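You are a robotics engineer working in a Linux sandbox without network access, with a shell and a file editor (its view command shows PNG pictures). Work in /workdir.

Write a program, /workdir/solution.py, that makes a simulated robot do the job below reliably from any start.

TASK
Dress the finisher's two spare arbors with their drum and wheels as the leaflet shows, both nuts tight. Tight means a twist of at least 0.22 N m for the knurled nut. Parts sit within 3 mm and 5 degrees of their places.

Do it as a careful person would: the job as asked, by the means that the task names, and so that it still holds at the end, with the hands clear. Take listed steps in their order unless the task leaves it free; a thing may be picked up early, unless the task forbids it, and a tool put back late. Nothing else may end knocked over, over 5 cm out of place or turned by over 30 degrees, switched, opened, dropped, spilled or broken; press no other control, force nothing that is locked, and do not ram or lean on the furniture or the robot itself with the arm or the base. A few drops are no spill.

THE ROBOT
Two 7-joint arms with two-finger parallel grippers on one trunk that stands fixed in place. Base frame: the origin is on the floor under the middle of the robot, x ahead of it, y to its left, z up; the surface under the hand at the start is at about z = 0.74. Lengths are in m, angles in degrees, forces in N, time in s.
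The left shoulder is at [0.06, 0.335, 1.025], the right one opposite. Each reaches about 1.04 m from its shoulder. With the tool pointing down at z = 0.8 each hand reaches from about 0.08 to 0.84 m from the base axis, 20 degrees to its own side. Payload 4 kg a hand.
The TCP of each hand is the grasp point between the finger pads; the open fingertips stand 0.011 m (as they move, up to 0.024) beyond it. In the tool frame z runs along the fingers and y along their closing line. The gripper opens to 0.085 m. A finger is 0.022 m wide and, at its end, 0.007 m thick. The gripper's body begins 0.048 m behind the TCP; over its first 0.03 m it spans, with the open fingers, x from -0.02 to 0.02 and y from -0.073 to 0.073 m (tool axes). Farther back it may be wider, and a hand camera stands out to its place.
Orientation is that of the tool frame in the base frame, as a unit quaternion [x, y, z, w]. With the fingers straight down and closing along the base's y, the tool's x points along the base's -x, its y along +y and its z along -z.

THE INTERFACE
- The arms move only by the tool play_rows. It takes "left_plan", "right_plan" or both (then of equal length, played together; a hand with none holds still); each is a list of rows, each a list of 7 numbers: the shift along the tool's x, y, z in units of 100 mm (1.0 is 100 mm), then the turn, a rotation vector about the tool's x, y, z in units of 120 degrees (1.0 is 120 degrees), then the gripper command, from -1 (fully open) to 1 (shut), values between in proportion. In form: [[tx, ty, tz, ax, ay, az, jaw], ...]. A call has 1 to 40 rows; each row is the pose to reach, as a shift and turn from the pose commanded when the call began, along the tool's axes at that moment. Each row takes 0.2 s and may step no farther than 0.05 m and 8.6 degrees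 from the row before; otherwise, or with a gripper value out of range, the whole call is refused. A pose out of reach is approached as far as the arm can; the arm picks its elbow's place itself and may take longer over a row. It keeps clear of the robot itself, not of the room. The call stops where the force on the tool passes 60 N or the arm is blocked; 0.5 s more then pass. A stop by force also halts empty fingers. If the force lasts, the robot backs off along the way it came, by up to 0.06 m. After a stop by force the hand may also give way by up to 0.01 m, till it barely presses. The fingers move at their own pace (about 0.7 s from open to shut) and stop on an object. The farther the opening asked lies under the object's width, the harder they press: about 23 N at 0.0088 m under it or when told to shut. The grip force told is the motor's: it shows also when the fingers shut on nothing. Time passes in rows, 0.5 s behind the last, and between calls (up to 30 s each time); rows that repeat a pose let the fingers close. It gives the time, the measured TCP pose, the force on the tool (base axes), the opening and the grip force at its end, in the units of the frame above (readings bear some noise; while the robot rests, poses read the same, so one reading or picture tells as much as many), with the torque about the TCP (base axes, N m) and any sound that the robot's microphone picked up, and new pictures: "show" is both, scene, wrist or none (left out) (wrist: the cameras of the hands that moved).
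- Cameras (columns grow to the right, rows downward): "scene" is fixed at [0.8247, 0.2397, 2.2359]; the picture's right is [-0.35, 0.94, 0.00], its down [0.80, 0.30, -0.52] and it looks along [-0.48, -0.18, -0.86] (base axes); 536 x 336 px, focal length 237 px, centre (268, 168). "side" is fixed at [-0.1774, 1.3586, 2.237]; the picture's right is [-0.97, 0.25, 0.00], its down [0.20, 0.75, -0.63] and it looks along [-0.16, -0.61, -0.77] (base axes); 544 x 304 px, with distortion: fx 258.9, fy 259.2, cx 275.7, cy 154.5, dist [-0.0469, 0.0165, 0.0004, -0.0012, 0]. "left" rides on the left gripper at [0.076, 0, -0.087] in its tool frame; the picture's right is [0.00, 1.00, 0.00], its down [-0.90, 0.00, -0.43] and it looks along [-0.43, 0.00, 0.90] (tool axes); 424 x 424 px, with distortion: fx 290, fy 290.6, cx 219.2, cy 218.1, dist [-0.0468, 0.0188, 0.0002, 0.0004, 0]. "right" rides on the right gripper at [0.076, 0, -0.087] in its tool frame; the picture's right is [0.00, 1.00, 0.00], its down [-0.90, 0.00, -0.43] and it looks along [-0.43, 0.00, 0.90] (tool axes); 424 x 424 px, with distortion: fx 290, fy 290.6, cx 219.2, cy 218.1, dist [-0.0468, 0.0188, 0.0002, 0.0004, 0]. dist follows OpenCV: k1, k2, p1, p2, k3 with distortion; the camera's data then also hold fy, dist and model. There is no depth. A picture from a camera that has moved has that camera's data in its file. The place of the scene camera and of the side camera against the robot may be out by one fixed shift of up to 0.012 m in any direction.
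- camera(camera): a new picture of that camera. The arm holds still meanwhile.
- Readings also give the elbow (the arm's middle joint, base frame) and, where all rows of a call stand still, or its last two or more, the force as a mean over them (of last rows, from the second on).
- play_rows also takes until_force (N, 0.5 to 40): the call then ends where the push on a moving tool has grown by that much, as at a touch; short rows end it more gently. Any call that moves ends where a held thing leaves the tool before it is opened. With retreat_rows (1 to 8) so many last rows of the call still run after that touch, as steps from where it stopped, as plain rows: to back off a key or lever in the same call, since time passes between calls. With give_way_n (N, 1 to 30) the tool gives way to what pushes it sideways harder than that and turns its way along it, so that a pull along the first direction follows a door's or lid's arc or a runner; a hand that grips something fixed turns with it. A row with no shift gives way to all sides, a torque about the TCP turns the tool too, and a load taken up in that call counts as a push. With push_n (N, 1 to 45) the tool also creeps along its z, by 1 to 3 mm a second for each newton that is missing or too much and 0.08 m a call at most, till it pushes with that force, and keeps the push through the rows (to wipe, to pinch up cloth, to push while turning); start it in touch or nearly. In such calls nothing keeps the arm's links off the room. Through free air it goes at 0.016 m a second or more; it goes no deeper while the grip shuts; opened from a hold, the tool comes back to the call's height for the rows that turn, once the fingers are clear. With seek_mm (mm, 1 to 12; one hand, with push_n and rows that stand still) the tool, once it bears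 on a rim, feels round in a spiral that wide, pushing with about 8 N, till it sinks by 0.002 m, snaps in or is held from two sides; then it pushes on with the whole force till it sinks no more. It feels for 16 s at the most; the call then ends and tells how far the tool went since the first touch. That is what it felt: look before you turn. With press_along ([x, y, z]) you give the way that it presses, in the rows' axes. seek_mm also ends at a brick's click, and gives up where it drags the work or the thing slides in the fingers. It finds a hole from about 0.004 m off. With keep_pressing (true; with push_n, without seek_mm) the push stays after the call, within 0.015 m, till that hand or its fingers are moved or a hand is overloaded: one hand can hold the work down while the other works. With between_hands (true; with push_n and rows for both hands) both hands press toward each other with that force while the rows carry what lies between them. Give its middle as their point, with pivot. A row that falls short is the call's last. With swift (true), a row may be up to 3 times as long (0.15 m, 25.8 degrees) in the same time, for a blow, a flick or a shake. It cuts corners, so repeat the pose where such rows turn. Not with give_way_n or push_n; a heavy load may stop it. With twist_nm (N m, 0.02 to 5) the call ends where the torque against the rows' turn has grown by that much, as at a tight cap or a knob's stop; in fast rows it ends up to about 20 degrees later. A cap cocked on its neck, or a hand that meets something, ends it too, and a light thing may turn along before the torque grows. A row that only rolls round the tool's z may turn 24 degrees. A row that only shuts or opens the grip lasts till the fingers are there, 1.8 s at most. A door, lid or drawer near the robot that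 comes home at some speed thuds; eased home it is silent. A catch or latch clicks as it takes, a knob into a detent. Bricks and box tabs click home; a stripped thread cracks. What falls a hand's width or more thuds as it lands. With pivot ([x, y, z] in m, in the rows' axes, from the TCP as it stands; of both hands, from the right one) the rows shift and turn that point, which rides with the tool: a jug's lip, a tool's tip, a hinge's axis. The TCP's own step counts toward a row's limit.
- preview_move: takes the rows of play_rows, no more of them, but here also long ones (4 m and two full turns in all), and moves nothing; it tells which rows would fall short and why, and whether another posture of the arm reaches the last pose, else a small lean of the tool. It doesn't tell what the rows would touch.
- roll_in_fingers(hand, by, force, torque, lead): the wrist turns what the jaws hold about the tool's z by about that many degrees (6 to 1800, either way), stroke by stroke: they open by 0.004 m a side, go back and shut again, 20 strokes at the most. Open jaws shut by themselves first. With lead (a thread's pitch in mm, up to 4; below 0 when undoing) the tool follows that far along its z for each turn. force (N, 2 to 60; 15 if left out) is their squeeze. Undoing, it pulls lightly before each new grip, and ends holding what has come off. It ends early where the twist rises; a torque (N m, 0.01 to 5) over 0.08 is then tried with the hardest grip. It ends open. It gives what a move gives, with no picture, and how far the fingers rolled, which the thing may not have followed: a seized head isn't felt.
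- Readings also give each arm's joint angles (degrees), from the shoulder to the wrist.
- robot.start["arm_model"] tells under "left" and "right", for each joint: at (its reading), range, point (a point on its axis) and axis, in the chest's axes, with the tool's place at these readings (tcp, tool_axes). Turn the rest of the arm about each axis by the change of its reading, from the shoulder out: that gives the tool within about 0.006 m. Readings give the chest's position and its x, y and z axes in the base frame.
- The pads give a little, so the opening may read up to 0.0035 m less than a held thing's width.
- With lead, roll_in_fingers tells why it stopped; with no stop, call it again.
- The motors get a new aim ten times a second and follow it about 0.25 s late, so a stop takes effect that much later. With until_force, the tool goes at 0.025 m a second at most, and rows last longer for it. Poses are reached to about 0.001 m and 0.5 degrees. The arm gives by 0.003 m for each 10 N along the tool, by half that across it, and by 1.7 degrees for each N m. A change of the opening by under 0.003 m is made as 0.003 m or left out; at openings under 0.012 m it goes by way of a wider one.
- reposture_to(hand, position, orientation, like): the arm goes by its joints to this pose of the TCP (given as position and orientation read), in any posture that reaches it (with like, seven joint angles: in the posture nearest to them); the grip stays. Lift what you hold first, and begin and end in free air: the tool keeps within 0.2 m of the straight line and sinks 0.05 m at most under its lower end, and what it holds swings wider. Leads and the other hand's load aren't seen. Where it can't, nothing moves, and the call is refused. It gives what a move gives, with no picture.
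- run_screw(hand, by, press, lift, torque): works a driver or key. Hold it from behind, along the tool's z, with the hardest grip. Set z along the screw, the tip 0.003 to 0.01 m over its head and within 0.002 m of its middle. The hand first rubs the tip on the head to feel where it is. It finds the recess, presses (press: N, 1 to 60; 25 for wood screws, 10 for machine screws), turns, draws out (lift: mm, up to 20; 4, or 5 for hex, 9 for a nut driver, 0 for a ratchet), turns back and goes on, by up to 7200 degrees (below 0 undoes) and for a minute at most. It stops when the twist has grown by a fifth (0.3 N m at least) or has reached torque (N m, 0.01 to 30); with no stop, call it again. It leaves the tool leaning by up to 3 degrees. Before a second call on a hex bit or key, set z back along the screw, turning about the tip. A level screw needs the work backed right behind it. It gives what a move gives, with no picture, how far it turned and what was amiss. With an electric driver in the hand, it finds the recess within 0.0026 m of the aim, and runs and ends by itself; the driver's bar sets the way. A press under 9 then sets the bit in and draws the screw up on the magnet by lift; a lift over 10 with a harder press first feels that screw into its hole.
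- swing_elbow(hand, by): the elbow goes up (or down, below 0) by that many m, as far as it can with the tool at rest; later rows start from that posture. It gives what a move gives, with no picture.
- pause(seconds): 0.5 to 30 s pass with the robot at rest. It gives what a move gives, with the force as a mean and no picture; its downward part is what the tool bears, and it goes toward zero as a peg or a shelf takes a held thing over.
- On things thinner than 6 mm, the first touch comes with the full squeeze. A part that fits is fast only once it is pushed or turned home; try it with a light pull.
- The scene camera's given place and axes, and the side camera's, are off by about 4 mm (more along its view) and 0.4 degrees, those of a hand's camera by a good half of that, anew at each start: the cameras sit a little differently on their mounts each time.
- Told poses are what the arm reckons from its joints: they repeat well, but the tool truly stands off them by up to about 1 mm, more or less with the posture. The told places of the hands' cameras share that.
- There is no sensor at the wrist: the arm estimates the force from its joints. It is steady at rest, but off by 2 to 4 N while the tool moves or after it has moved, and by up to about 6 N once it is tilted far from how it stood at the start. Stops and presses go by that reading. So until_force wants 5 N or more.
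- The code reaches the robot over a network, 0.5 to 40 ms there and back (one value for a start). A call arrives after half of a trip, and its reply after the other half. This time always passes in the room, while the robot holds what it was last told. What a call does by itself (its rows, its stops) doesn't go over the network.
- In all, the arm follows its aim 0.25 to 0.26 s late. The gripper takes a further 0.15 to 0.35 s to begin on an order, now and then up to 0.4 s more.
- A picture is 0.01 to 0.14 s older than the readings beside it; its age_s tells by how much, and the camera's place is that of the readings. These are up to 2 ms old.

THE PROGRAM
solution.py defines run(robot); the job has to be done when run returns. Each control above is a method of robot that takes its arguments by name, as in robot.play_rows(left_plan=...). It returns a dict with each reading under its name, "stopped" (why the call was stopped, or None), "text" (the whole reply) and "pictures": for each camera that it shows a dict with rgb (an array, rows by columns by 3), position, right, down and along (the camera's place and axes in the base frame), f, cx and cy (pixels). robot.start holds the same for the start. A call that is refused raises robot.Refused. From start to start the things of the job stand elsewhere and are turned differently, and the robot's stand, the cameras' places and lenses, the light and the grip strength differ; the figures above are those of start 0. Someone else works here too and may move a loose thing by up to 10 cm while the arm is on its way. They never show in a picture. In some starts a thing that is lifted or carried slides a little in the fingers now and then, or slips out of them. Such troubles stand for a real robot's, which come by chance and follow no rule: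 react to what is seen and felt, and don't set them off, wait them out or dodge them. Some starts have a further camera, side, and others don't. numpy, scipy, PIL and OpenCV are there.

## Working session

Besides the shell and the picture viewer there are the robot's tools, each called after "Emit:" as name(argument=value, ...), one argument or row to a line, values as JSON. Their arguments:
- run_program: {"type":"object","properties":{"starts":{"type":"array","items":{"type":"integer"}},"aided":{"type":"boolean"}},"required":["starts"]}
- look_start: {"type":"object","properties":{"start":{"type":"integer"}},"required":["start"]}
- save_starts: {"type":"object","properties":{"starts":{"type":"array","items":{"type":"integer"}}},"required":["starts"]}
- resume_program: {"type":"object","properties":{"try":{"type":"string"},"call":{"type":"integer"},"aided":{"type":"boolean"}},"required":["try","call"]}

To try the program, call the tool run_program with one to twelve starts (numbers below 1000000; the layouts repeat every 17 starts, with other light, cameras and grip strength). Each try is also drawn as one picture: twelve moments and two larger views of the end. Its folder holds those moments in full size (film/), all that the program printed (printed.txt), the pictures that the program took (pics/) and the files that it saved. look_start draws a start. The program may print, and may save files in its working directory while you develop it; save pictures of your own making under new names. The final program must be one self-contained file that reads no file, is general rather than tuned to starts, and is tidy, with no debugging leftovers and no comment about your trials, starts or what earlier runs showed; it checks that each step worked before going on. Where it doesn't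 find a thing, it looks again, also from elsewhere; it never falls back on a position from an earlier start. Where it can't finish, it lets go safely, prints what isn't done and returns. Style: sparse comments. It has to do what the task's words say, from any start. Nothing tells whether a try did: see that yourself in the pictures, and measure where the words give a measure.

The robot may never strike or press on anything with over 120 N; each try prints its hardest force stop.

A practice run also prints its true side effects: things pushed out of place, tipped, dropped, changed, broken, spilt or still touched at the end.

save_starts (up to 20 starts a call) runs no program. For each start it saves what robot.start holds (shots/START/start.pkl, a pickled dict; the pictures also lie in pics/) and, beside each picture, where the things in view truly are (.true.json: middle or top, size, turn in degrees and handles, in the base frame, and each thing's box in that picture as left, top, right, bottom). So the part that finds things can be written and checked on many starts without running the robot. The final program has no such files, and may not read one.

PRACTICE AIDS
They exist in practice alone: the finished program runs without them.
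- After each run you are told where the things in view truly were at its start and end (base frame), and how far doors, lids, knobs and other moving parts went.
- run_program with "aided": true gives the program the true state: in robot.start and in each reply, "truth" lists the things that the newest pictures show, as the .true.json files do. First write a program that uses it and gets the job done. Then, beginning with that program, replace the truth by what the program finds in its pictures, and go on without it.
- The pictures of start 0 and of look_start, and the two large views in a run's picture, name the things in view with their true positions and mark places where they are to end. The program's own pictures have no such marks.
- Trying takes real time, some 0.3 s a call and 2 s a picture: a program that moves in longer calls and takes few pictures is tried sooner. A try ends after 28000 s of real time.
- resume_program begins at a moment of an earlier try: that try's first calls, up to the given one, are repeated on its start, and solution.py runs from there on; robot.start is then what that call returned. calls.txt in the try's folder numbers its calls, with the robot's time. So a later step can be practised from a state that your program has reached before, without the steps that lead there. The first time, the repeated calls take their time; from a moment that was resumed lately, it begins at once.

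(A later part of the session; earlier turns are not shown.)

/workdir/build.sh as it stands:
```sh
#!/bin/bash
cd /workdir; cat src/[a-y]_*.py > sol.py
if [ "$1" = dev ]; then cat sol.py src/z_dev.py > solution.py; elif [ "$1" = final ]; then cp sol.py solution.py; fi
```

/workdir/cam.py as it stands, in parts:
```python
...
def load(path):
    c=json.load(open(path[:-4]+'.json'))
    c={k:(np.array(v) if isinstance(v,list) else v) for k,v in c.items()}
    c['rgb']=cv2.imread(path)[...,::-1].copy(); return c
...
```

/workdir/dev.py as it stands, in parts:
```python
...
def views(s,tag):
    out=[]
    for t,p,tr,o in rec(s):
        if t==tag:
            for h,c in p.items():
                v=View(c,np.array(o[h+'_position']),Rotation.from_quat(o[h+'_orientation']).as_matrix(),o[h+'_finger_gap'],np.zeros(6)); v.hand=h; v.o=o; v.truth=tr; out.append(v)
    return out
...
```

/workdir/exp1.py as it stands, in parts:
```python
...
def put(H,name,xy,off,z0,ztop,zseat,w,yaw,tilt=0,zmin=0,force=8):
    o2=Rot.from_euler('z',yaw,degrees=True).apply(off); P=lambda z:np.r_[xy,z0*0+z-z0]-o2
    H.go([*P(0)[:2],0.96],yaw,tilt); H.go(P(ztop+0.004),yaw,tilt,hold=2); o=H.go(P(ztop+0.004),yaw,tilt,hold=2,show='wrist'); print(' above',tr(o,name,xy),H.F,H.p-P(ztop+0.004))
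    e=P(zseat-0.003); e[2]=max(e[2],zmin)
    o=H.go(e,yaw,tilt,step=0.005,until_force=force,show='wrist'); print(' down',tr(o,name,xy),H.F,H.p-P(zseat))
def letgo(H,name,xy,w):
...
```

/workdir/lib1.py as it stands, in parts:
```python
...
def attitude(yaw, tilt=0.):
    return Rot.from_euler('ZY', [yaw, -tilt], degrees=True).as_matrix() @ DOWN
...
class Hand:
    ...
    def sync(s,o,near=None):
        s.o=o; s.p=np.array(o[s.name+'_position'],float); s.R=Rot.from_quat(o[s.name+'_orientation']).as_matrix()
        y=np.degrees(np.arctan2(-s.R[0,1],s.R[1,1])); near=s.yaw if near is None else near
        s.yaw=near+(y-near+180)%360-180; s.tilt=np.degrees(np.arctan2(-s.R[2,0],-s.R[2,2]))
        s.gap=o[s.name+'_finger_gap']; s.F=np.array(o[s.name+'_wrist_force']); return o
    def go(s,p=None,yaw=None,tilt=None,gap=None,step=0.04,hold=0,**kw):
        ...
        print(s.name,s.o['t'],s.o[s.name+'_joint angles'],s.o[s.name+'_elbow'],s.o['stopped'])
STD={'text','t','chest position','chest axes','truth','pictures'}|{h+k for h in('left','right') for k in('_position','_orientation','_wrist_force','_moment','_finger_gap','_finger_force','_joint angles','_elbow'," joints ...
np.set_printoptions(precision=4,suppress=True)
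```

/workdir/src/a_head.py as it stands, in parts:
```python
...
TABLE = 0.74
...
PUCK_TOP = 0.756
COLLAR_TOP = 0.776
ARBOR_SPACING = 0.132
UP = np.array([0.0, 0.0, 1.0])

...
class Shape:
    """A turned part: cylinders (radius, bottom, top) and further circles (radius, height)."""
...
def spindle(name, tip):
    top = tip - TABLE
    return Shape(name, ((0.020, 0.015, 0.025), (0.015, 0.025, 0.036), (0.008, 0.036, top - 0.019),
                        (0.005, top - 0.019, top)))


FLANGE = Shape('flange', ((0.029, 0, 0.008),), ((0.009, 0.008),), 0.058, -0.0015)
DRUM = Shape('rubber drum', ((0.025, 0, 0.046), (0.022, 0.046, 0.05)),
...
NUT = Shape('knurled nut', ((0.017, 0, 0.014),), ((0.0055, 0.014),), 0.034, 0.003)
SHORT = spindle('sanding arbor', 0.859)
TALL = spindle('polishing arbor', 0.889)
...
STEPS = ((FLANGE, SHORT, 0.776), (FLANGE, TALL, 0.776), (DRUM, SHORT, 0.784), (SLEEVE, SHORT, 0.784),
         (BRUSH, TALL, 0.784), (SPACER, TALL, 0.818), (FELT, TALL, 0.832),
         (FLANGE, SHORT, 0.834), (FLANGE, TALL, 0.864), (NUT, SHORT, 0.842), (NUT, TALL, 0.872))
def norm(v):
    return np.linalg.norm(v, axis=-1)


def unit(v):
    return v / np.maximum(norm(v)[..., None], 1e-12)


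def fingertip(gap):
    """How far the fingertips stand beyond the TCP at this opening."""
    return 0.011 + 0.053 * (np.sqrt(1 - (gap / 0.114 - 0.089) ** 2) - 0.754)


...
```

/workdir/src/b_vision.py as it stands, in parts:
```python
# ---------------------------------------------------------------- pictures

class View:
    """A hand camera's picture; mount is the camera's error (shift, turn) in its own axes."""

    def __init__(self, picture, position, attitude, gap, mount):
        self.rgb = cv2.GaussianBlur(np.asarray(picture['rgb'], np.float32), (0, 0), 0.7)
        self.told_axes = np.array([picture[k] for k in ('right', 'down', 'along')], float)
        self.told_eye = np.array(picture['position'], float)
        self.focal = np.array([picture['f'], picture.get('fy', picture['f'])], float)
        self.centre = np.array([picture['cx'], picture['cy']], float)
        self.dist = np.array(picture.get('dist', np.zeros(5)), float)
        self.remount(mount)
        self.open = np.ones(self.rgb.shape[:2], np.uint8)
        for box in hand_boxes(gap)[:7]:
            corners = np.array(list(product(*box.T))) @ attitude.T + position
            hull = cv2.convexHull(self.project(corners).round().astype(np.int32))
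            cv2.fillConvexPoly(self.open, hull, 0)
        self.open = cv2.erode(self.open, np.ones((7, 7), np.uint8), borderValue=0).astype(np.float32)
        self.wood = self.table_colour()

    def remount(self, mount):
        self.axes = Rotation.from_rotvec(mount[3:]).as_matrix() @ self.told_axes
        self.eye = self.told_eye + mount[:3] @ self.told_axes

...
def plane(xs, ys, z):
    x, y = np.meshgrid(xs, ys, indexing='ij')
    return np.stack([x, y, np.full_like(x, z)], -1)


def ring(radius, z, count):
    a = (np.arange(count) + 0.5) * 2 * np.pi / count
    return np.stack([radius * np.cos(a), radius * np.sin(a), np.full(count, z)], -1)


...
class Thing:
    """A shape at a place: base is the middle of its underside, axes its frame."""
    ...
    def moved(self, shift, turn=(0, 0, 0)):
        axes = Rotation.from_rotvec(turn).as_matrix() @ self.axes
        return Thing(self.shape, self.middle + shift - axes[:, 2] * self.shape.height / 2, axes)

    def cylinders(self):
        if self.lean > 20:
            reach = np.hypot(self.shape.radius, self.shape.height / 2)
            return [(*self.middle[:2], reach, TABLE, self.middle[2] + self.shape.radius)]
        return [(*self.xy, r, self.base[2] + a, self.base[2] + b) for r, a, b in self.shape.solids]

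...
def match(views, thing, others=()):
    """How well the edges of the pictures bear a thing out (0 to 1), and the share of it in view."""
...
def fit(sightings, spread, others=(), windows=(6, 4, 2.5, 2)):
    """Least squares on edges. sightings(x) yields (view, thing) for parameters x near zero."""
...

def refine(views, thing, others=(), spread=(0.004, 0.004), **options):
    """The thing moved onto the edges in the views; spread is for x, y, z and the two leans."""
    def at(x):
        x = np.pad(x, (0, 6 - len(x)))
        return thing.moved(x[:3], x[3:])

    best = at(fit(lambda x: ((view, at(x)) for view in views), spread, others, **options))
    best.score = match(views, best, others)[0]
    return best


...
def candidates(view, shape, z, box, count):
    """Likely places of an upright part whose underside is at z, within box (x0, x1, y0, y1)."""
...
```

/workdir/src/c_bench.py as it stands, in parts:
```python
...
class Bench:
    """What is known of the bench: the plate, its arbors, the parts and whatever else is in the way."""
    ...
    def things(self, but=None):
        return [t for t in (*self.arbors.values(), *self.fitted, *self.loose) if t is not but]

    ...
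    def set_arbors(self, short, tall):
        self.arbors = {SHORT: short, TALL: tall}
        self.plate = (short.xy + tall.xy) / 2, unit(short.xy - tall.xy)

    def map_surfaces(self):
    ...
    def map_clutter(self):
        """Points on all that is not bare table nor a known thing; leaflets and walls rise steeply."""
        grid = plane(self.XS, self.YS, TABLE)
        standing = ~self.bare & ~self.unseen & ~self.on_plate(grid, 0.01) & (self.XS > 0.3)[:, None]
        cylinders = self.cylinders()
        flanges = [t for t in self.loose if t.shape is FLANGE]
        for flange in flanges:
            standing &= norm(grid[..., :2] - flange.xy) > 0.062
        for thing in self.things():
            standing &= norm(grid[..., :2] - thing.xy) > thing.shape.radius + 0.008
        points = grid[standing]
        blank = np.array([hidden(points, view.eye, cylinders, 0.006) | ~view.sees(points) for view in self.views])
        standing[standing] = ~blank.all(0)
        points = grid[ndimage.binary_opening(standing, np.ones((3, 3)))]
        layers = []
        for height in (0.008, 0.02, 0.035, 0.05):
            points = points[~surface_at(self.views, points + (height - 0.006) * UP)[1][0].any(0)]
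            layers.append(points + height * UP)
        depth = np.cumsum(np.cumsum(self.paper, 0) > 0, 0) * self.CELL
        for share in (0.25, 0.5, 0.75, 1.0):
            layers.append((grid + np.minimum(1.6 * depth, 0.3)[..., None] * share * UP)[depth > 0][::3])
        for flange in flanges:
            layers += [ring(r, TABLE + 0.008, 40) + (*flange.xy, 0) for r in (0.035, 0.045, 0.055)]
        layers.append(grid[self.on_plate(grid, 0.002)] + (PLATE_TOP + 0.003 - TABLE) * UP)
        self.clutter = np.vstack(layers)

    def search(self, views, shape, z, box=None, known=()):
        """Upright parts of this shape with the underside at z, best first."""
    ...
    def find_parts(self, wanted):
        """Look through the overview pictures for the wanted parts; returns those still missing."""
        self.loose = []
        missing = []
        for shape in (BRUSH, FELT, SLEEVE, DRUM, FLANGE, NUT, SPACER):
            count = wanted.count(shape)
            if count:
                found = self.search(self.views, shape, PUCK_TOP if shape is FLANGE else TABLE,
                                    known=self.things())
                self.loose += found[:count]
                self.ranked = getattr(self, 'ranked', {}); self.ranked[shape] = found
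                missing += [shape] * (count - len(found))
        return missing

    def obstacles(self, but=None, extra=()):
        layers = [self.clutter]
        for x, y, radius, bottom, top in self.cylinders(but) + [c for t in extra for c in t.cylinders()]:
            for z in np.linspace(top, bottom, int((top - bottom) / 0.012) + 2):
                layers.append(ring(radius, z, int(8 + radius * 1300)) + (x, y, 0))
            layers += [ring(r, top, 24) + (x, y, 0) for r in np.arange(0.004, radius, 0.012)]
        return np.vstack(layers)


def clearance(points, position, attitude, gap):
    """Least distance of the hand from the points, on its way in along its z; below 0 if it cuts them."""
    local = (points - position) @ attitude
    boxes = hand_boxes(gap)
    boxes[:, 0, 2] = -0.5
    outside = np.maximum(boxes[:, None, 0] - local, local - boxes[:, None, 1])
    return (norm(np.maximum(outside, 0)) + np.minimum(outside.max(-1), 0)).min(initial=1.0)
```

```bash
cd /workdir && python3 - <<'EOF'
s=open('src/a_head.py').read()
a=s.index('    return Shape(name, ((0.020'); b=s.index('FLANGE = Shape')
s=s[:a]+'''    return Shape(name, ((0.020, 0.022, 0.0244), (0.0152, 0.0244, 0.036), (0.008, 0.036, top - 0.021),
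                        (0.006, top - 0.021, top - 0.001), (0.0051, top - 0.001, top)))


'''+s[b:]
s=s.replace("COLLAR_TOP = 0.776\n","").replace("UP = np.array","PITCH = 0.0015\nTORQUE = 0.36\nTRAVEL_HEIGHT = 0.96\nPALM = 0.048\nUP = np.array")
s=s.replace('''def fingertip(gap):''','''def attitude(yaw, tilt=0.0):
    """Tool axes: fingers down, turned by yaw, leaning about their closing line by tilt."""
    return Rotation.from_euler('ZY', [yaw, -tilt], degrees=True).as_matrix() * (-1, 1, -1)


def fingertip(gap):''')
open('src/a_head.py','w').write(s)

s=open('src/b_vision.py').read()
s=s.replace('''def refine(views, thing, others=(), spread=(0.004, 0.004), **options):
    """The thing moved onto the edges in the views; spread is for x, y, z and the two leans."""
    def at(x):
        x = np.pad(x, (0, 6 - len(x)))
        return thing.moved(x[:3], x[3:])
''','''def refine(views, thing, others=(), spread=(0.004, 0.004), frame=np.eye(3), **options):
    """The thing moved onto the edges in the views; spread is for the frame's x, y, z and two leans."""
    def at(x):
        x = np.pad(x, (0, 6 - len(x)))
        return thing.moved(frame @ x[:3], frame @ x[3:])
''')
s=s.replace("def __init__(self, picture, position, attitude, gap, mount):","def __init__(self, picture, position, axes, gap, mount):").replace("@ attitude.T + position","@ axes.T + position")
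open('src/b_vision.py','w').write(s)

s=open('src/c_bench.py').read()
s=s.replace('''        flanges = [t for t in self.loose if t.shape is FLANGE]
        for flange in flanges:
            standing &= norm(grid[..., :2] - flange.xy) > 0.062
        for thing in self.things():
            standing &= norm(grid[..., :2] - thing.xy) > thing.shape.radius + 0.008
''','''        board = np.zeros_like(standing)
        for thing in self.things():
            distance = norm(grid[..., :2] - thing.xy)
            standing &= distance > thing.shape.radius + 0.006
            board |= (distance < 0.062) & (thing.shape is FLANGE)
        board &= standing
        standing &= ~board
''').replace("        layers = []\n        for height","        layers = [grid[board] + 0.008 * UP]\n        for height").replace('''        for flange in flanges:
            layers += [ring(r, TABLE + 0.008, 40) + (*flange.xy, 0) for r in (0.035, 0.045, 0.055)]
''','').replace("                self.ranked = getattr(self, 'ranked', {}); self.ranked[shape] = found\n","")
s=s.replace("def clearance(points, position, attitude, gap):","def clearance(points, position, axes, gap):").replace("(points - position) @ attitude","(points - position) @ axes")
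s=s.replace('''def clearance(''','''    def free_spot(self, part, near):
        """A place on bare table with room all round, as near to the given one as may be."""
        grid = plane(self.XS, self.YS, TABLE)[..., :2]
        free = ndimage.binary_closing(self.bare, iterations=3)
        for thing in self.things(part):
            free &= norm(grid - thing.xy) > thing.shape.radius
        room = ndimage.distance_transform_edt(free) * self.CELL - part.shape.radius
        merit = np.minimum(room, 0.07) - 0.1 * norm(grid - near) - (grid[..., 0] < 0.35)
        return grid[np.unravel_index(merit.argmax(), merit.shape)]


def clearance(''').replace("        return np.vstack(layers)\n\n\n    def free_spot","        return np.vstack(layers)\n\n    def free_spot")
open('src/c_bench.py','w').write(s)
EOF
cat > src/d_arm.py <<'EOF'
# ---------------------------------------------------------------- the arms

class Failure(Exception):
    """A step can't be finished."""


class Arm:
    UPPER, FORE, WRIST, REACH = 0.4208, 0.3143, 0.31, 0.722

    def __init__(self, robot, name):
        self.robot, self.name = robot, name
        self.side = 1 if name == 'left' else -1
        self.shoulder = np.array([0.06, 0.335 * self.side, 1.025])
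        self.rest = np.array([0.36, 0.42 if name == 'left' else -0.33, 1.08])
        self.mount = np.zeros(6)
        self.calibrated = False
        self.load = None
        self.opening = 0.085
        self.read(robot.start, 0.0)

    def read(self, reply, near_yaw):
        self.reply = reply
        self.position = np.array(reply[self.name + '_position'], float)
        self.axes = Rotation.from_quat(reply[self.name + '_orientation']).as_matrix()
        yaw = np.degrees(np.arctan2(-self.axes[0, 1], self.axes[1, 1]))
        self.yaw = near_yaw + (yaw - near_yaw + 180) % 360 - 180
        self.tilt = np.degrees(np.arctan2(-self.axes[2, 0], -self.axes[2, 2]))
        self.gap = reply[self.name + '_finger_gap']
        self.squeeze = reply[self.name + '_finger_force']
        self.stopped = reply.get('stopped')

    def easy_yaw(self, point):
        """The yaw that leaves the last joint in the middle of its range."""
        x, y = (point - self.shoulder[:len(point)])[:2]
        return np.degrees(np.arctan2(y, x)) + 180 * self.side

    def reaches(self, position, yaw, tilt=0.0):
        axes = attitude(yaw, tilt)
        span = position - self.WRIST * axes[:, 2] - self.shoulder
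        length = norm(span)
        if not 0.27 < length < self.REACH:
            return False
        line = span / length
        along = (self.UPPER ** 2 - self.FORE ** 2 + length ** 2) / (2 * length)
        elbow = along * line + np.sqrt(self.UPPER ** 2 - along ** 2) * unit(UP - line[2] * line)
        forearm = unit(span - elbow)
        bend = np.degrees(np.arccos(forearm @ axes[:, 2]))
        roll = np.degrees(np.arccos(np.clip(-unit(np.cross(forearm, axes[:, 2])) @ axes[:, 1], -1, 1)))
        return 20 < bend < 108 and roll < 142 and abs(yaw - self.easy_yaw(position)) < 142

    def within_reach(self, position, axes):
        span = position - self.WRIST * axes[:, 2] - self.shoulder
        excess = norm(span[:2]) - np.sqrt(max((self.REACH + 0.005) ** 2 - span[2] ** 2, 0))
        return position - max(excess, 0) * unit(span * (1, 1, 0))

    def play(self, rows, near_yaw, **options):
        jaw = float(np.clip(1 - 2 * self.opening / 0.085, -1, 1))
        plan = [[*map(float, row), jaw] for row in rows]
        self.read(self.robot.play_rows(**{self.name + '_plan': plan}, **options), near_yaw)

    def move(self, position=None, yaw=None, tilt=None, step=0.04, hold=0, **options):
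        """Go straight to a pose; returns whether the hand got there without a stop."""
        start = np.array([*self.position, self.yaw, self.tilt])
        goal = np.array([*(self.position if position is None else position),
                         self.yaw if yaw is None else yaw, self.tilt if tilt is None else tilt], float)
        way = goal - start
        count = int(max(norm(way[:3]) / step, norm(way[3:]) / 7.5)) + 1
        if count + hold > 40 or abs(way[3]) > 160:
            half = start + way / 2
            return (self.move(half[:3], *half[3:], step, **{k: v for k, v in options.items() if k != 'show'})
                    and self.move(goal[:3], *goal[3:], step, hold, **options))
        rows = []
        for pose in np.linspace(start, goal, count + 1)[1:]:
            axes = attitude(*pose[3:])
            shift = (self.within_reach(pose[:3], axes) - self.position) @ self.axes
            rows.append([*(shift * 10), *Rotation.from_matrix(self.axes.T @ axes).as_rotvec(degrees=True) / 120])
        self.play(rows + rows[-1:] * hold, (start[3] + goal[3]) / 2, **options)
        return not self.stopped

    def settle(self, position, yaw, tilt=0.0, **options):
        """Move, then take out what is left of the error."""
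        arrived = self.move(position, yaw, tilt, hold=1, **options)
        if arrived and norm(self.position - position) > 0.0003:
            arrived = self.move(position, yaw, tilt, hold=1, **options)
        return arrived

    def feel(self, position, force=8, **options):
        """A slow straight move that ends at a touch; returns the way left."""
        self.move(position, step=0.005, hold=1, until_force=force, **options)
        return norm(self.position - position)

    def rise(self, height=TRAVEL_HEIGHT):
        if self.position[2] > height - 0.003:
            return True
        if self.position[2] < 0.85 and abs(self.tilt) > 5 and not self.move(
                self.position - self.axes[:, 2] * 0.06, step=0.025):
            return False
        return self.move((*self.position[:2], height), step=0.03)

    def travel(self, position, yaw, tilt=0.0):
        """Up and across, to above the position."""
        return self.rise() and self.move((*position[:2], max(position[2], TRAVEL_HEIGHT)), yaw, tilt)

    def grip(self, opening):
        self.opening = min(opening, 0.085)
        for _ in range(3):
            before = self.gap
            self.play([[0] * 6] * 2, self.yaw)
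            if abs(self.gap - self.opening) < 0.002 or (self.squeeze > 10 and abs(self.gap - before) < 0.002):
                break

    def holds(self, shape):
        return self.squeeze > 5 and -0.0075 < self.gap - shape.grip_width < 0.003

    def unfold(self):
        yaw = 150 * self.side
        like = [-10 if self.side > 0 else 17, 20, 0, 85, 0, 75, 30]
        for x in (0.42, 0.47, 0.37):
            try:
                self.read(self.robot.reposture_to(
                    hand=self.name, position=[x, 0.34 * self.side, 1.04], like=like,
                    orientation=Rotation.from_matrix(attitude(yaw)).as_quat().tolist()), yaw)
                return
            except self.robot.Refused:
                self.move(self.position + 0.04 * UP)
        raise Failure(f'the {self.name} arm finds no working posture')

    def park(self):
        if norm(self.position - self.rest) > 0.02:
            self.travel(self.rest, 180 * self.side)

    def view(self):
        picture = self.robot.camera(camera=self.name)['pictures'][self.name]
        return View(picture, self.position, self.axes, self.gap, self.mount)

    def take(self, thing):
        self.load = Thing(thing.shape, (thing.base - self.position) @ self.axes, self.axes.T @ thing.axes)

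    def held(self):
        return Thing(self.load.shape, self.position + self.axes @ self.load.base, self.axes @ self.load.axes)

    def pose_for(self, base, yaw):
        """Position, yaw and tilt that stand the load upright with its underside at base."""
        x, _, z = self.load.axes[:, 2]
        tilt = np.degrees(np.arctan2(x, -z))
        return base - attitude(yaw, tilt) @ self.load.base, yaw, tilt

    def inspect_load(self):
        """Measure how the load sits in the fingers; returns whether it was made out."""
        views, expected = [self.view()], self.held()
        spread = (0.003, 0.001, 0.0015, 0.015, 0.04)
        best = refine(views, expected, spread=spread, frame=self.axes, windows=(8, 5, 3, 2))
        margin = 0.04
        for x, z, lean in product((-0.006, 0, 0.006), (0, 0.006), (-0.2, 0, 0.2)):
            start = expected.moved(self.axes @ (x, 0, z), self.axes[:, 1] * lean)
            other = refine(views, start, spread=(0.005, 0.001, 0.005, 0.015, 0.15), frame=self.axes,
                           windows=(10, 7, 5, 3, 2))
            if other.score > best.score + margin:
                best, margin = other, 0.0
        if best.score > 0.3:
            self.take(best)
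        return best.score > 0.3


def calibrate(arm, things, yaws, others=()):
    """Look at upright things from several sides, which tells their places and the camera's mount."""
    groups = []
    for thing in things:
        above = (*thing.xy, max(thing.base[2] + thing.shape.height + 0.045, 0.92))
        if not groups:
            arm.travel(above, arm.easy_yaw(thing.xy) + yaws[0])
        else:
            arm.move((*above[:2], max(above[2], arm.position[2])))
        views = []
        for yaw in yaws:
            arm.move(above, arm.easy_yaw(thing.xy) + yaw, 0, hold=2)
            views.append(arm.view())
        groups.append(views)
        yaws = yaws[::-1]

    def placed(x):
        return [thing.moved((*shift, 0)) for thing, shift in zip(things, x[6:].reshape(-1, 2))]

    def sightings(x):
        for thing, views in zip(placed(x), groups):
            for view in views:
                view.remount(x[:6])
                yield view, thing

    x = fit(sightings, [0.002, 0.002, 0.003] + [0.004] * 3 + [0.004] * 2 * len(things), others,
            windows=(12, 8, 5, 3, 2, 2))
    if min(match([view], thing, others)[0] for view, thing in sightings(x)) < 0.33:
        return None
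    arm.mount, arm.calibrated = x[:6], True
    return placed(x)


EOF
cat > src/e_job.py <<'EOF'
# ---------------------------------------------------------------- the job

@dataclass
class Grasp:
    arm: Arm
    position: np.ndarray
    yaw: float
    tilt: float
    opening: float
    room: float

    @property
    def hover(self):
        return self.position - attitude(self.yaw, self.tilt)[:, 2] * 0.07


class Job:
    OVERVIEWS = ({'left': ((0.66, 0.24), (0.42, 0.24)),
                  'right': ((0.42, -0.34), (0.66, -0.34), (0.66, -0.05), (0.42, -0.05))},
                 {'left': ((0.36, 0.12), (0.54, 0.38), (0.72, 0.14)),
                  'right': ((0.34, -0.2), (0.54, -0.34), (0.72, -0.2), (0.54, -0.1))})

    def __init__(self, robot):
        self.arms = [Arm(robot, 'left'), Arm(robot, 'right')]
        self.helper, self.worker = self.arms
        self.bench = Bench()
        self.todo = list(STEPS)
        self.bumps = []

    def use(self, arm):
        for other in self.arms:
            if other is not arm:
                other.park()
        return arm

    def overview(self, stations):
        views = []
        for arm in self.arms:
            self.use(arm).opening = 0.085
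            arm.rise()
            for x, y in stations[arm.name]:
                arm.move((x, y, 1.04), 180 * arm.side, -25, hold=2)
                views.append(arm.view())
                views[-1].arm = arm
        return views

    def find_arbors(self):
        bench = self.bench
        for stations in self.OVERVIEWS:
            bench.views += self.overview(stations)
            if bench.find_arbors():
                break
        else:
            raise Failure('the plate with the arbors is not in sight')
        if bench.plate[0][1] > 0.05:
            self.worker, self.helper = self.arms
        for yaws in ((130, 40, -50, -130), (110, 70, -20, -110), (90, 0, -90)):
            self.use(self.worker)
            found = calibrate(self.worker, [bench.arbors[SHORT], bench.arbors[TALL]], yaws)
            if found:
                return bench.set_arbors(*found)
        raise Failure('the arbors could not be measured')

    def find_parts(self):
        bench = self.bench
        for view in bench.views:
            view.remount(view.arm.mount)
        bench.map_surfaces()
        missing = bench.find_parts([step[0] for step in self.todo])
        bench.map_clutter()
        return missing

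    def plan(self, part, arms, tilts, extra=(), width=None):
        """The grasp of an upright part that keeps the hand farthest from all else."""
        points = np.vstack([self.bench.obstacles(part, extra), *self.bumps])
        points = points[norm(points[:, :2] - part.xy) < 0.04 + 3 * (points[:, 2] - TABLE).clip(0.02, 0.07)]
        shape = part.shape
        tips = max(part.base[2] + shape.grip_height, TABLE + 0.002)
        best, best_merit = None, -np.inf
        for arm, tilt, turn in product(arms, tilts, range(-140, 141, 10)):
            yaw = arm.easy_yaw(part.xy) + turn
            axes = attitude(yaw, tilt)
            position = (*part.xy, tips + 0.011 * abs(axes[2, 0])) - axes[:, 2] * fingertip(shape.grip_width)
            if not (arm.reaches(position, yaw, tilt) and arm.reaches(position - axes[:, 2] * 0.07, yaw, tilt)):
                continue
            for play in (0.016, 0.009):
                room = clearance(points, position, axes, shape.grip_width + play)
                merit = min(room, 0.012, play * 0.7) - 1e-5 * abs(turn) - 1.2e-4 * abs(tilt)
                if merit > best_merit:
                    best, best_merit = Grasp(arm, position, yaw, tilt, shape.grip_width + play, room), merit
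                if room > 0.007:
                    break
        return best

    def best_grasp(self, part):
        """A plain grasp by the working hand where there is room for one, else any."""
        plain = self.plan(part, [self.worker], [0])
        if plain and plain.room > 0.003:
            return plain
        other = self.plan(part, self.arms, (0, -12, -24, 12, -34))
        if not other:
            raise Failure(f'the {part.shape.name} is out of reach')
        return plain if plain and plain.room > other.room - 0.002 else other

    def relocate(self, view, part):
        """Where the part stands in this view: at its place, or shifted."""
        bench, shape = self.bench, part.shape
        others = bench.cylinders(part)
        x, y = part.xy
        near = [refine([view], guess, others) for guess in
                candidates(view, shape, part.base[2], (x - 0.07, x + 0.07, y - 0.07, y + 0.07), 6)
                if norm(guess.xy - part.xy) < 0.012]
        found = [thing for thing in near if thing.score > 0.42]
        for z in {TABLE, part.base[2]} if not found else ():
            found += bench.search([view], shape, z, known=bench.things(part))
        return max(found, key=lambda thing: thing.score, default=None)

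    def track(self, arm, part):
        """Bring the part's place up to date from where the hand is, else from higher up."""
        found = self.relocate(arm.view(), part)
        for yaw in (0, 100) if not found else ():
            arm.travel((*part.xy, 1.0), arm.easy_yaw(part.xy) + yaw, -15)
            arm.move(hold=1)
            found = self.relocate(arm.view(), part)
            if found:
                break
        if found:
            part.base, part.axes = found.base, found.axes
        else:
            self.bench.loose.remove(part)
        return bool(found)

    def pick(self, part, grasp):
        """Take the part up; returns False where something turned out otherwise than planned."""
        arm, shape = self.use(grasp.arm), part.shape
        planned = part.base.copy()
        arm.rise()
        arm.opening = grasp.opening
        arm.travel(grasp.hover, grasp.yaw, grasp.tilt)
        hover = grasp.hover - attitude(grasp.yaw, grasp.tilt)[:, 2] * 0.01
        if not arm.move(hover, grasp.yaw, grasp.tilt, step=0.025, hold=2):
            return False
        if not self.track(arm, part) or norm(part.base - planned) > 0.009:
            return False
        position = grasp.position + part.base - planned
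        arm.settle(hover + part.base - planned, grasp.yaw, grasp.tilt)
        if arm.feel(position) > 0.002:
            tip = arm.position + arm.axes[:, 2] * (fingertip(arm.gap) - 0.002)
            self.bumps += [tip + side * arm.axes[:, 1] * (arm.gap / 2 + 0.004) for side in (-1, 1)]
            return False
        seen = refine([arm.view()], part, spread=(0.004, 0.004), windows=(10, 6, 3, 2))
        note('pregrasp', round(seen.score, 2), (seen.base - part.base) * 1000)
        if seen.score < 0.25 or norm(seen.base - part.base) > 0.005:
            return False
        arm.grip(shape.grip_width - 0.012)
        if not arm.holds(shape):
            arm.grip(grasp.opening)
            return False
        arm.take(seen.moved(-arm.axes[:, 1] * ((seen.middle - arm.position) @ arm.axes[:, 1])))
        self.bench.loose.remove(part)
        self.bumps = []
        return self.carried(arm, arm.rise())

    def carried(self, arm, arrived=True):
        """Whether the load is still in the fingers; a lost one is expected below the hand."""
        if arm.load and not arm.holds(arm.load.shape):
            note('LOST', arm.stopped, arm.position)
            self.bench.loose.append(Thing(arm.load.shape, (*arm.position[:2], TABLE)))
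            arm.load = None
        return arm.load is not None

    def release(self, arm):
        arm.grip(arm.load.shape.grip_width + 0.014)
        arm.load = None

    def put_down(self, arm):
        """Stand the load on a free spot that both hands reach."""
        spot = np.array([*self.bench.free_spot(arm.load, (0.4, -0.03)), TABLE])
        poses = [arm.pose_for(spot, arm.easy_yaw(spot) + turn) for turn in sorted(range(-120, 121, 20), key=abs)]
        position, yaw, tilt = next((pose for pose in poses if arm.reaches(*pose)), poses[0])
        if not self.carried(arm, arm.travel(position, yaw, tilt)):
            return
        if not self.carried(arm, arm.move(position + 0.06 * UP, yaw, tilt, hold=1)):
            return
        arm.inspect_load()
        position, yaw, tilt = arm.pose_for(spot, yaw)
        arm.move(position + 0.025 * UP, yaw, tilt)
        if self.carried(arm):
            arm.feel(position - 0.001 * UP, 6)
        if self.carried(arm):
            self.bench.loose.append(Thing(arm.load.shape, spot))
            self.release(arm)
            arm.rise()

    def shift(self, part, grasp):
        arm = self.use(grasp.arm)
        if not arm.calibrated:
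            near = [t for t in self.bench.loose if arm.reaches(np.array([*t.xy, 0.92]), arm.easy_yaw(t.xy))]
            for thing in sorted(near, key=lambda t: norm(t.xy - part.xy))[:2]:
                if calibrate(arm, [thing], (-120, 0, 120), self.bench.cylinders(thing)):
                    break
            arm.calibrated = True
        if self.pick(part, grasp):
            self.put_down(arm)

    def stacks(self, steps):
        return [Thing(shape, (*self.bench.arbors[arbor].xy, seat)) for shape, arbor, seat in steps]

    def clear_the_way(self):
        """Move aside the parts that the next one would shut in."""
        coming = self.stacks(self.todo[:1])
        for _ in range(4):
            for part in self.bench.loose:
                if part.shape is self.todo[0][0] or norm(part.xy - coming[0].xy) > 0.14:
                    continue
                now, later = (self.plan(part, [self.worker], [0], extra) for extra in ((), coming))
                if now and later.room < min(0.003, now.room - 0.001):
                    note('shut in', part.shape.name, now.room, later.room)
                    self.shift(part, self.best_grasp(part))
                    break
            else:
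                return

    def choose(self, shape):
        """Of the loose parts of this shape, the one that the stacks will hem in most."""
        def choices():
            return [part for part in self.bench.loose if part.shape is shape]

        for stations in self.OVERVIEWS:
            if not choices():
                self.bench.views = self.overview(stations) + (self.bench.views if stations is self.OVERVIEWS[1] else [])
                self.find_parts()
        if not choices():
            raise Failure(f'no {shape.name} in sight')
        return min(choices(), key=lambda part: min(norm(part.xy - a.xy) for a in self.bench.arbors.values()))

    def fetch(self, shape):
        for _ in range(10):
            part = self.choose(shape)
            grasp = self.best_grasp(part)
            note('fetch', shape.name, part.base, grasp.arm.name, round(grasp.yaw), grasp.tilt, round(grasp.room, 4))
            if grasp.arm is not self.worker or grasp.tilt:
                self.shift(part, grasp)
            elif self.pick(part, grasp):
                return
        raise Failure(f'the {shape.name} could not be picked up')

    def slide_on(self, arbor, seat):
        """Lower the load over the arbor as far as the hand can go; returns whether it got there."""
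        arm = self.worker
        tip, yaw = TABLE + arbor.shape.height, 180 * arm.side
        for attempt in range(3):
            above = np.array([*arbor.xy, tip + 0.012])
            pose = arm.pose_for(above, yaw)
            if not self.carried(arm, arm.travel(*pose) if attempt == 0 else True):
                return False
            if not self.carried(arm, arm.settle(*pose, step=0.025)):
                return False
            seen = arm.inspect_load()
            note('load', seen, arm.held().base, arm.pose_for(above, yaw)[2])
            if not self.carried(arm, arm.settle(*arm.pose_for(above - 0.006 * UP, yaw))):
                return False
            goal = arm.pose_for(np.array([*arbor.xy, seat]), yaw)[0]
            goal[2] = max(goal[2], tip + 0.003 - PALM)
            short = arm.feel(goal)
            note('down', round(short, 4), arm.held().base, arm.stopped)
            if short > 0.002 and self.carried(arm):
                arm.play([[0] * 6] * 3, arm.yaw, push_n=8, seek_mm=3)
                note('seek', arm.held().base, arm.reply['text'][:300])
                short = arm.position[2] - goal[2]
            if not self.carried(arm):
                return False
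            if short < 0.002:
                return True
            arm.move(arm.pose_for(above, yaw)[0], step=0.015)
        return False

    def find_on(self, arbor, shape, seat):
        """The part as seen on the arbor, at its seat or above it."""
        arm, bench = self.worker, self.bench
        tip = TABLE + arbor.shape.height
        views = []
        for turn in (0, 140):
            arm.move((*arbor.xy, tip + 0.05), 180 * arm.side - arm.side * turn, 0, step=0.025, hold=2)
            views.append(arm.view())
            others = [c for thing in bench.arbors.values() for c in thing.cylinders()]
            spread = (0.001, 0.001, 0.003, 0.03, 0.03)
            seated = refine(views, Thing(shape, (*arbor.xy, seat)), others, spread, windows=(4, 3, 2))
            note('seated', shape.name, round(seated.score, 2), (seated.base - (*arbor.xy, seat)) * 1000, round(seated.lean, 1))
            if seated.score > 0.4 and abs(seated.base[2] - seat) < 0.002 and seated.lean < 4:
                return seated
        return None

    def screw_down(self, arbor, seat):
        arm = self.worker
        easy = arm.easy_yaw(arbor.xy)

        def stroke(**options):
            turn = arm.yaw - (easy - 135)
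            count = int(abs(turn) / 22) + 1
            lead = 0 if 'push_n' in options else PITCH / 360 * 10
            arm.play([[0, 0, lead * a, 0, 0, a / 120] for a in np.linspace(0, turn, count + 1)[1:]],
                     arm.yaw - turn / 2, twist_nm=0.3, **options)

        stroke(push_n=8)
        nut = arm.held()
        note('started', nut.base, arm.stopped)
        height = nut.base[2]
        self.release(arm)
        while height > seat + 0.0025:
            turn = easy + 135 - arm.yaw
            arm.play([[0, 0, 0, 0, 0, -a / 120] for a in np.linspace(0, turn, int(turn / 22) + 2)[1:]], arm.yaw + turn / 2)
            arm.settle(np.array([*arbor.xy, height + NUT.grip_height + fingertip(NUT.grip_width)]), easy + 135)
            arm.grip(NUT.grip_width - 0.012)
            before = arm.yaw
            stroke()
            note('stroke', round(height, 4), arm.gap, arm.stopped, arm.reply[arm.name + '_moment'], arm.reply[arm.name + '_wrist_force'])
            height -= (before - arm.yaw) / 360 * PITCH
            arm.grip(NUT.grip_width + 0.012)
        arm.settle(np.array([*arbor.xy, seat + 0.001 + NUT.grip_height + fingertip(NUT.grip_width)]), easy)
        for _ in range(3):
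            arm.read(arm.robot.roll_in_fingers(hand=arm.name, by=1000, force=25, torque=TORQUE, lead=0.01), arm.yaw)
            note('roll', arm.reply['text'][:400])
            if arm.stopped:
                break
        arm.grip(NUT.grip_width + 0.014)

    def dress(self, shape, arbor, seat):
        arm = self.worker
        for _ in range(5):
            if not arm.load:
                self.fetch(shape)
            if self.slide_on(arbor, seat + (0.0095 if shape is NUT else 0)):
                if shape is NUT:
                    self.screw_down(arbor, seat)
                else:
                    self.release(arm)
                if self.find_on(arbor, shape, seat) or True:
                    return self.bench.fitted.append(Thing(shape, (*arbor.xy, seat)))
            elif arm.load:
                self.put_down(arm)
        raise Failure(f'the {shape.name} does not go on the {arbor.shape.name}')

    def work(self):
        for arm in self.arms:
            arm.unfold()
        self.find_arbors()
        if self.find_parts():
            self.bench.views += self.overview(self.OVERVIEWS[1])
            self.find_parts()
        while self.todo:
            self.clear_the_way()
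            shape, arbor, seat = self.todo[0]
            self.dress(shape, self.bench.arbors[arbor], seat)
            self.todo.pop(0)

    def finish(self):
        for arm in self.arms:
            if arm.load:
                self.put_down(arm)
            arm.park()


def run(robot):
    job = Job(robot)
    try:
        job.work()
    except (Failure, robot.Refused) as reason:
        print('Stopped:', reason)
    job.finish()
    for shape, arbor, _ in job.todo:
        print(f'Not done: {shape.name} on the {arbor.name}')
    if not job.todo:
        print('Both arbors are dressed and both nuts are tight.')
EOF
cat > src/z_dev.py <<'EOF'


# ---- development wrapper
import pickle, traceback, time
np.set_printoptions(precision=4, suppress=True, linewidth=200)
_LOG = []; _REC = []; _STATE = {'t': 0, 'n': 0, 'truth': [], 'job': None}
def note(*a):
    _LOG.append('%5.0f #%d ' % (_STATE['t'], _STATE['n']) + ' '.join(str(x) for x in a).replace('\n', ' | '))
    job = _STATE['job']
    if a[0] in ('load', 'down', 'seek', 'started') and job.worker.load and _STATE['truth']:
        h = job.worker.held()
        t = min(_STATE['truth'], key=lambda t: norm(np.array(t['centre']) - h.middle))
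        if a[0] == 'load': _LOG[-1] += ' | est-true %s tilt %s' % (((h.middle - t['centre']) * 1000).round(1), t['tilt'])
class _Robot:
    def __init__(s, r): s._r = r; s.start = r.start; s.Refused = r.Refused
    def __getattr__(s, name):
        f = getattr(s._r, name)
        def call(**kw):
            _STATE['n'] += 1
            try: o = f(**kw)
            except s.Refused as e:
                note('REFUSED', name, e); raise
            _STATE['t'] = o.get('t', _STATE['t'])
            if o.get('pictures'): _STATE['truth'] = o.get('truth', [])
            odd = {k[:40]: str(v)[:90] for k, v in o.items() if v and ('reach' in k or k == 'heard')}
            if odd or (o.get('stopped') and 'until_force' not in kw): note('  !', name, o.get('stopped'), odd)
            return o
        return call
_view = Arm.view
def _keep(arm):
    v = _view(arm)
    import inspect
    _REC.append(dict(n=_STATE['n'], who=inspect.stack()[1].function, hand=arm.name, position=arm.position, axes=arm.axes, gap=arm.gap,
                     mount=arm.mount, truth=_STATE['truth'], eye=v.told_eye, load=arm.load and (arm.load.shape.name, arm.load.base, arm.load.axes)))
    return v
Arm.view = _keep
_init = Job.__init__
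def _init2(s, r): _init(s, r); _STATE['job'] = s
Job.__init__ = _init2
_run = run
def run(robot):
    try: _run(_Robot(robot))
    except Exception: note(traceback.format_exc()); print(traceback.format_exc()[-600:])
    job = _STATE['job']
    open('log.txt', 'w').write('\n'.join(_LOG) + '\n')
    pickle.dump(dict(rec=_REC, arbors=[a.base for a in job.bench.arbors.values()], mounts=[a.mount for a in job.arms]), open('rec.pkl', 'wb'))
    print('t %.0f calls %d cpu %.0f' % (_STATE['t'], _STATE['n'], time.process_time()))
EOF
./build.sh dev && python3 -c "import solution"
```

```text
(no output)
```

Emit:
run_program(
  starts=[17],
  aided=true,
)

```text
start 17: the program ran to its end; ended at 706 s after 417 calls; force stops 0; side effects: none; picture: runs/012_start17/film.png
truly, at the start (base frame, m): steel flange middle [0.683, 0.034, 0.76], turned -89.0 degrees; rubber drum middle [0.449, -0.066, 0.765], turned -149.0 degrees; sanding sleeve middle [0.462, 0.137, 0.765], turned -77.0 degrees; steel flange middle [0.685, -0.056, 0.76], turned -89.0 degrees; steel flange middle [0.686, -0.146, 0.76], turned -89.0 degrees; brush wheel middle [0.475, -0.335, 0.757], turned 150.0 degrees; brass spacer middle [0.591, 0.101, 0.747], turned -165.0 degrees; felt wheel middle [0.693, -0.414, 0.756], turned 162.0 degrees; steel flange middle [0.687, -0.236, 0.76], turned -89.0 degrees; knurled nut middle [0.641, 0.251, 0.747], turned -89.0 degrees; knurled nut middle [0.839, 0.063, 0.747], turned 129.0 degrees; flange board middle [0.685, -0.101, 0.748], turned -89.0 degrees; heel block middle [0.61, 0.32, 0.763], turned -90.0 degrees
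truly, at the end (base frame, m): steel flange middle [0.685, 0.034, 0.76], turned -90.0 degrees; rubber drum middle [0.605, -0.034, 0.809], turned 167.0 degrees; sanding sleeve middle [0.604, -0.035, 0.809], turned -127.0 degrees; steel flange middle [0.605, -0.034, 0.78], turned -111.0 degrees; steel flange middle [0.605, -0.166, 0.78], turned -72.0 degrees; brush wheel middle [0.605, -0.166, 0.801], turned 157.0 degrees; felt wheel middle [0.605, -0.166, 0.848], turned 166.0 degrees; steel flange middle [0.606, -0.034, 0.838], turned -88.0 degrees; knurled nut middle [0.641, 0.251, 0.747], turned -89.0 degrees; knurled nut middle [0.839, 0.063, 0.747], turned 129.0 degrees; heel block middle [0.61, 0.32, 0.763], turned -90.0 degrees
Stopped: the flange could not be picked up
Not done: flange on the polishing arbor
Not done: knurled nut on the sanding arbor
Not done: knurled nut on the polishing arbor
t 706 calls 417 cpu 24
```

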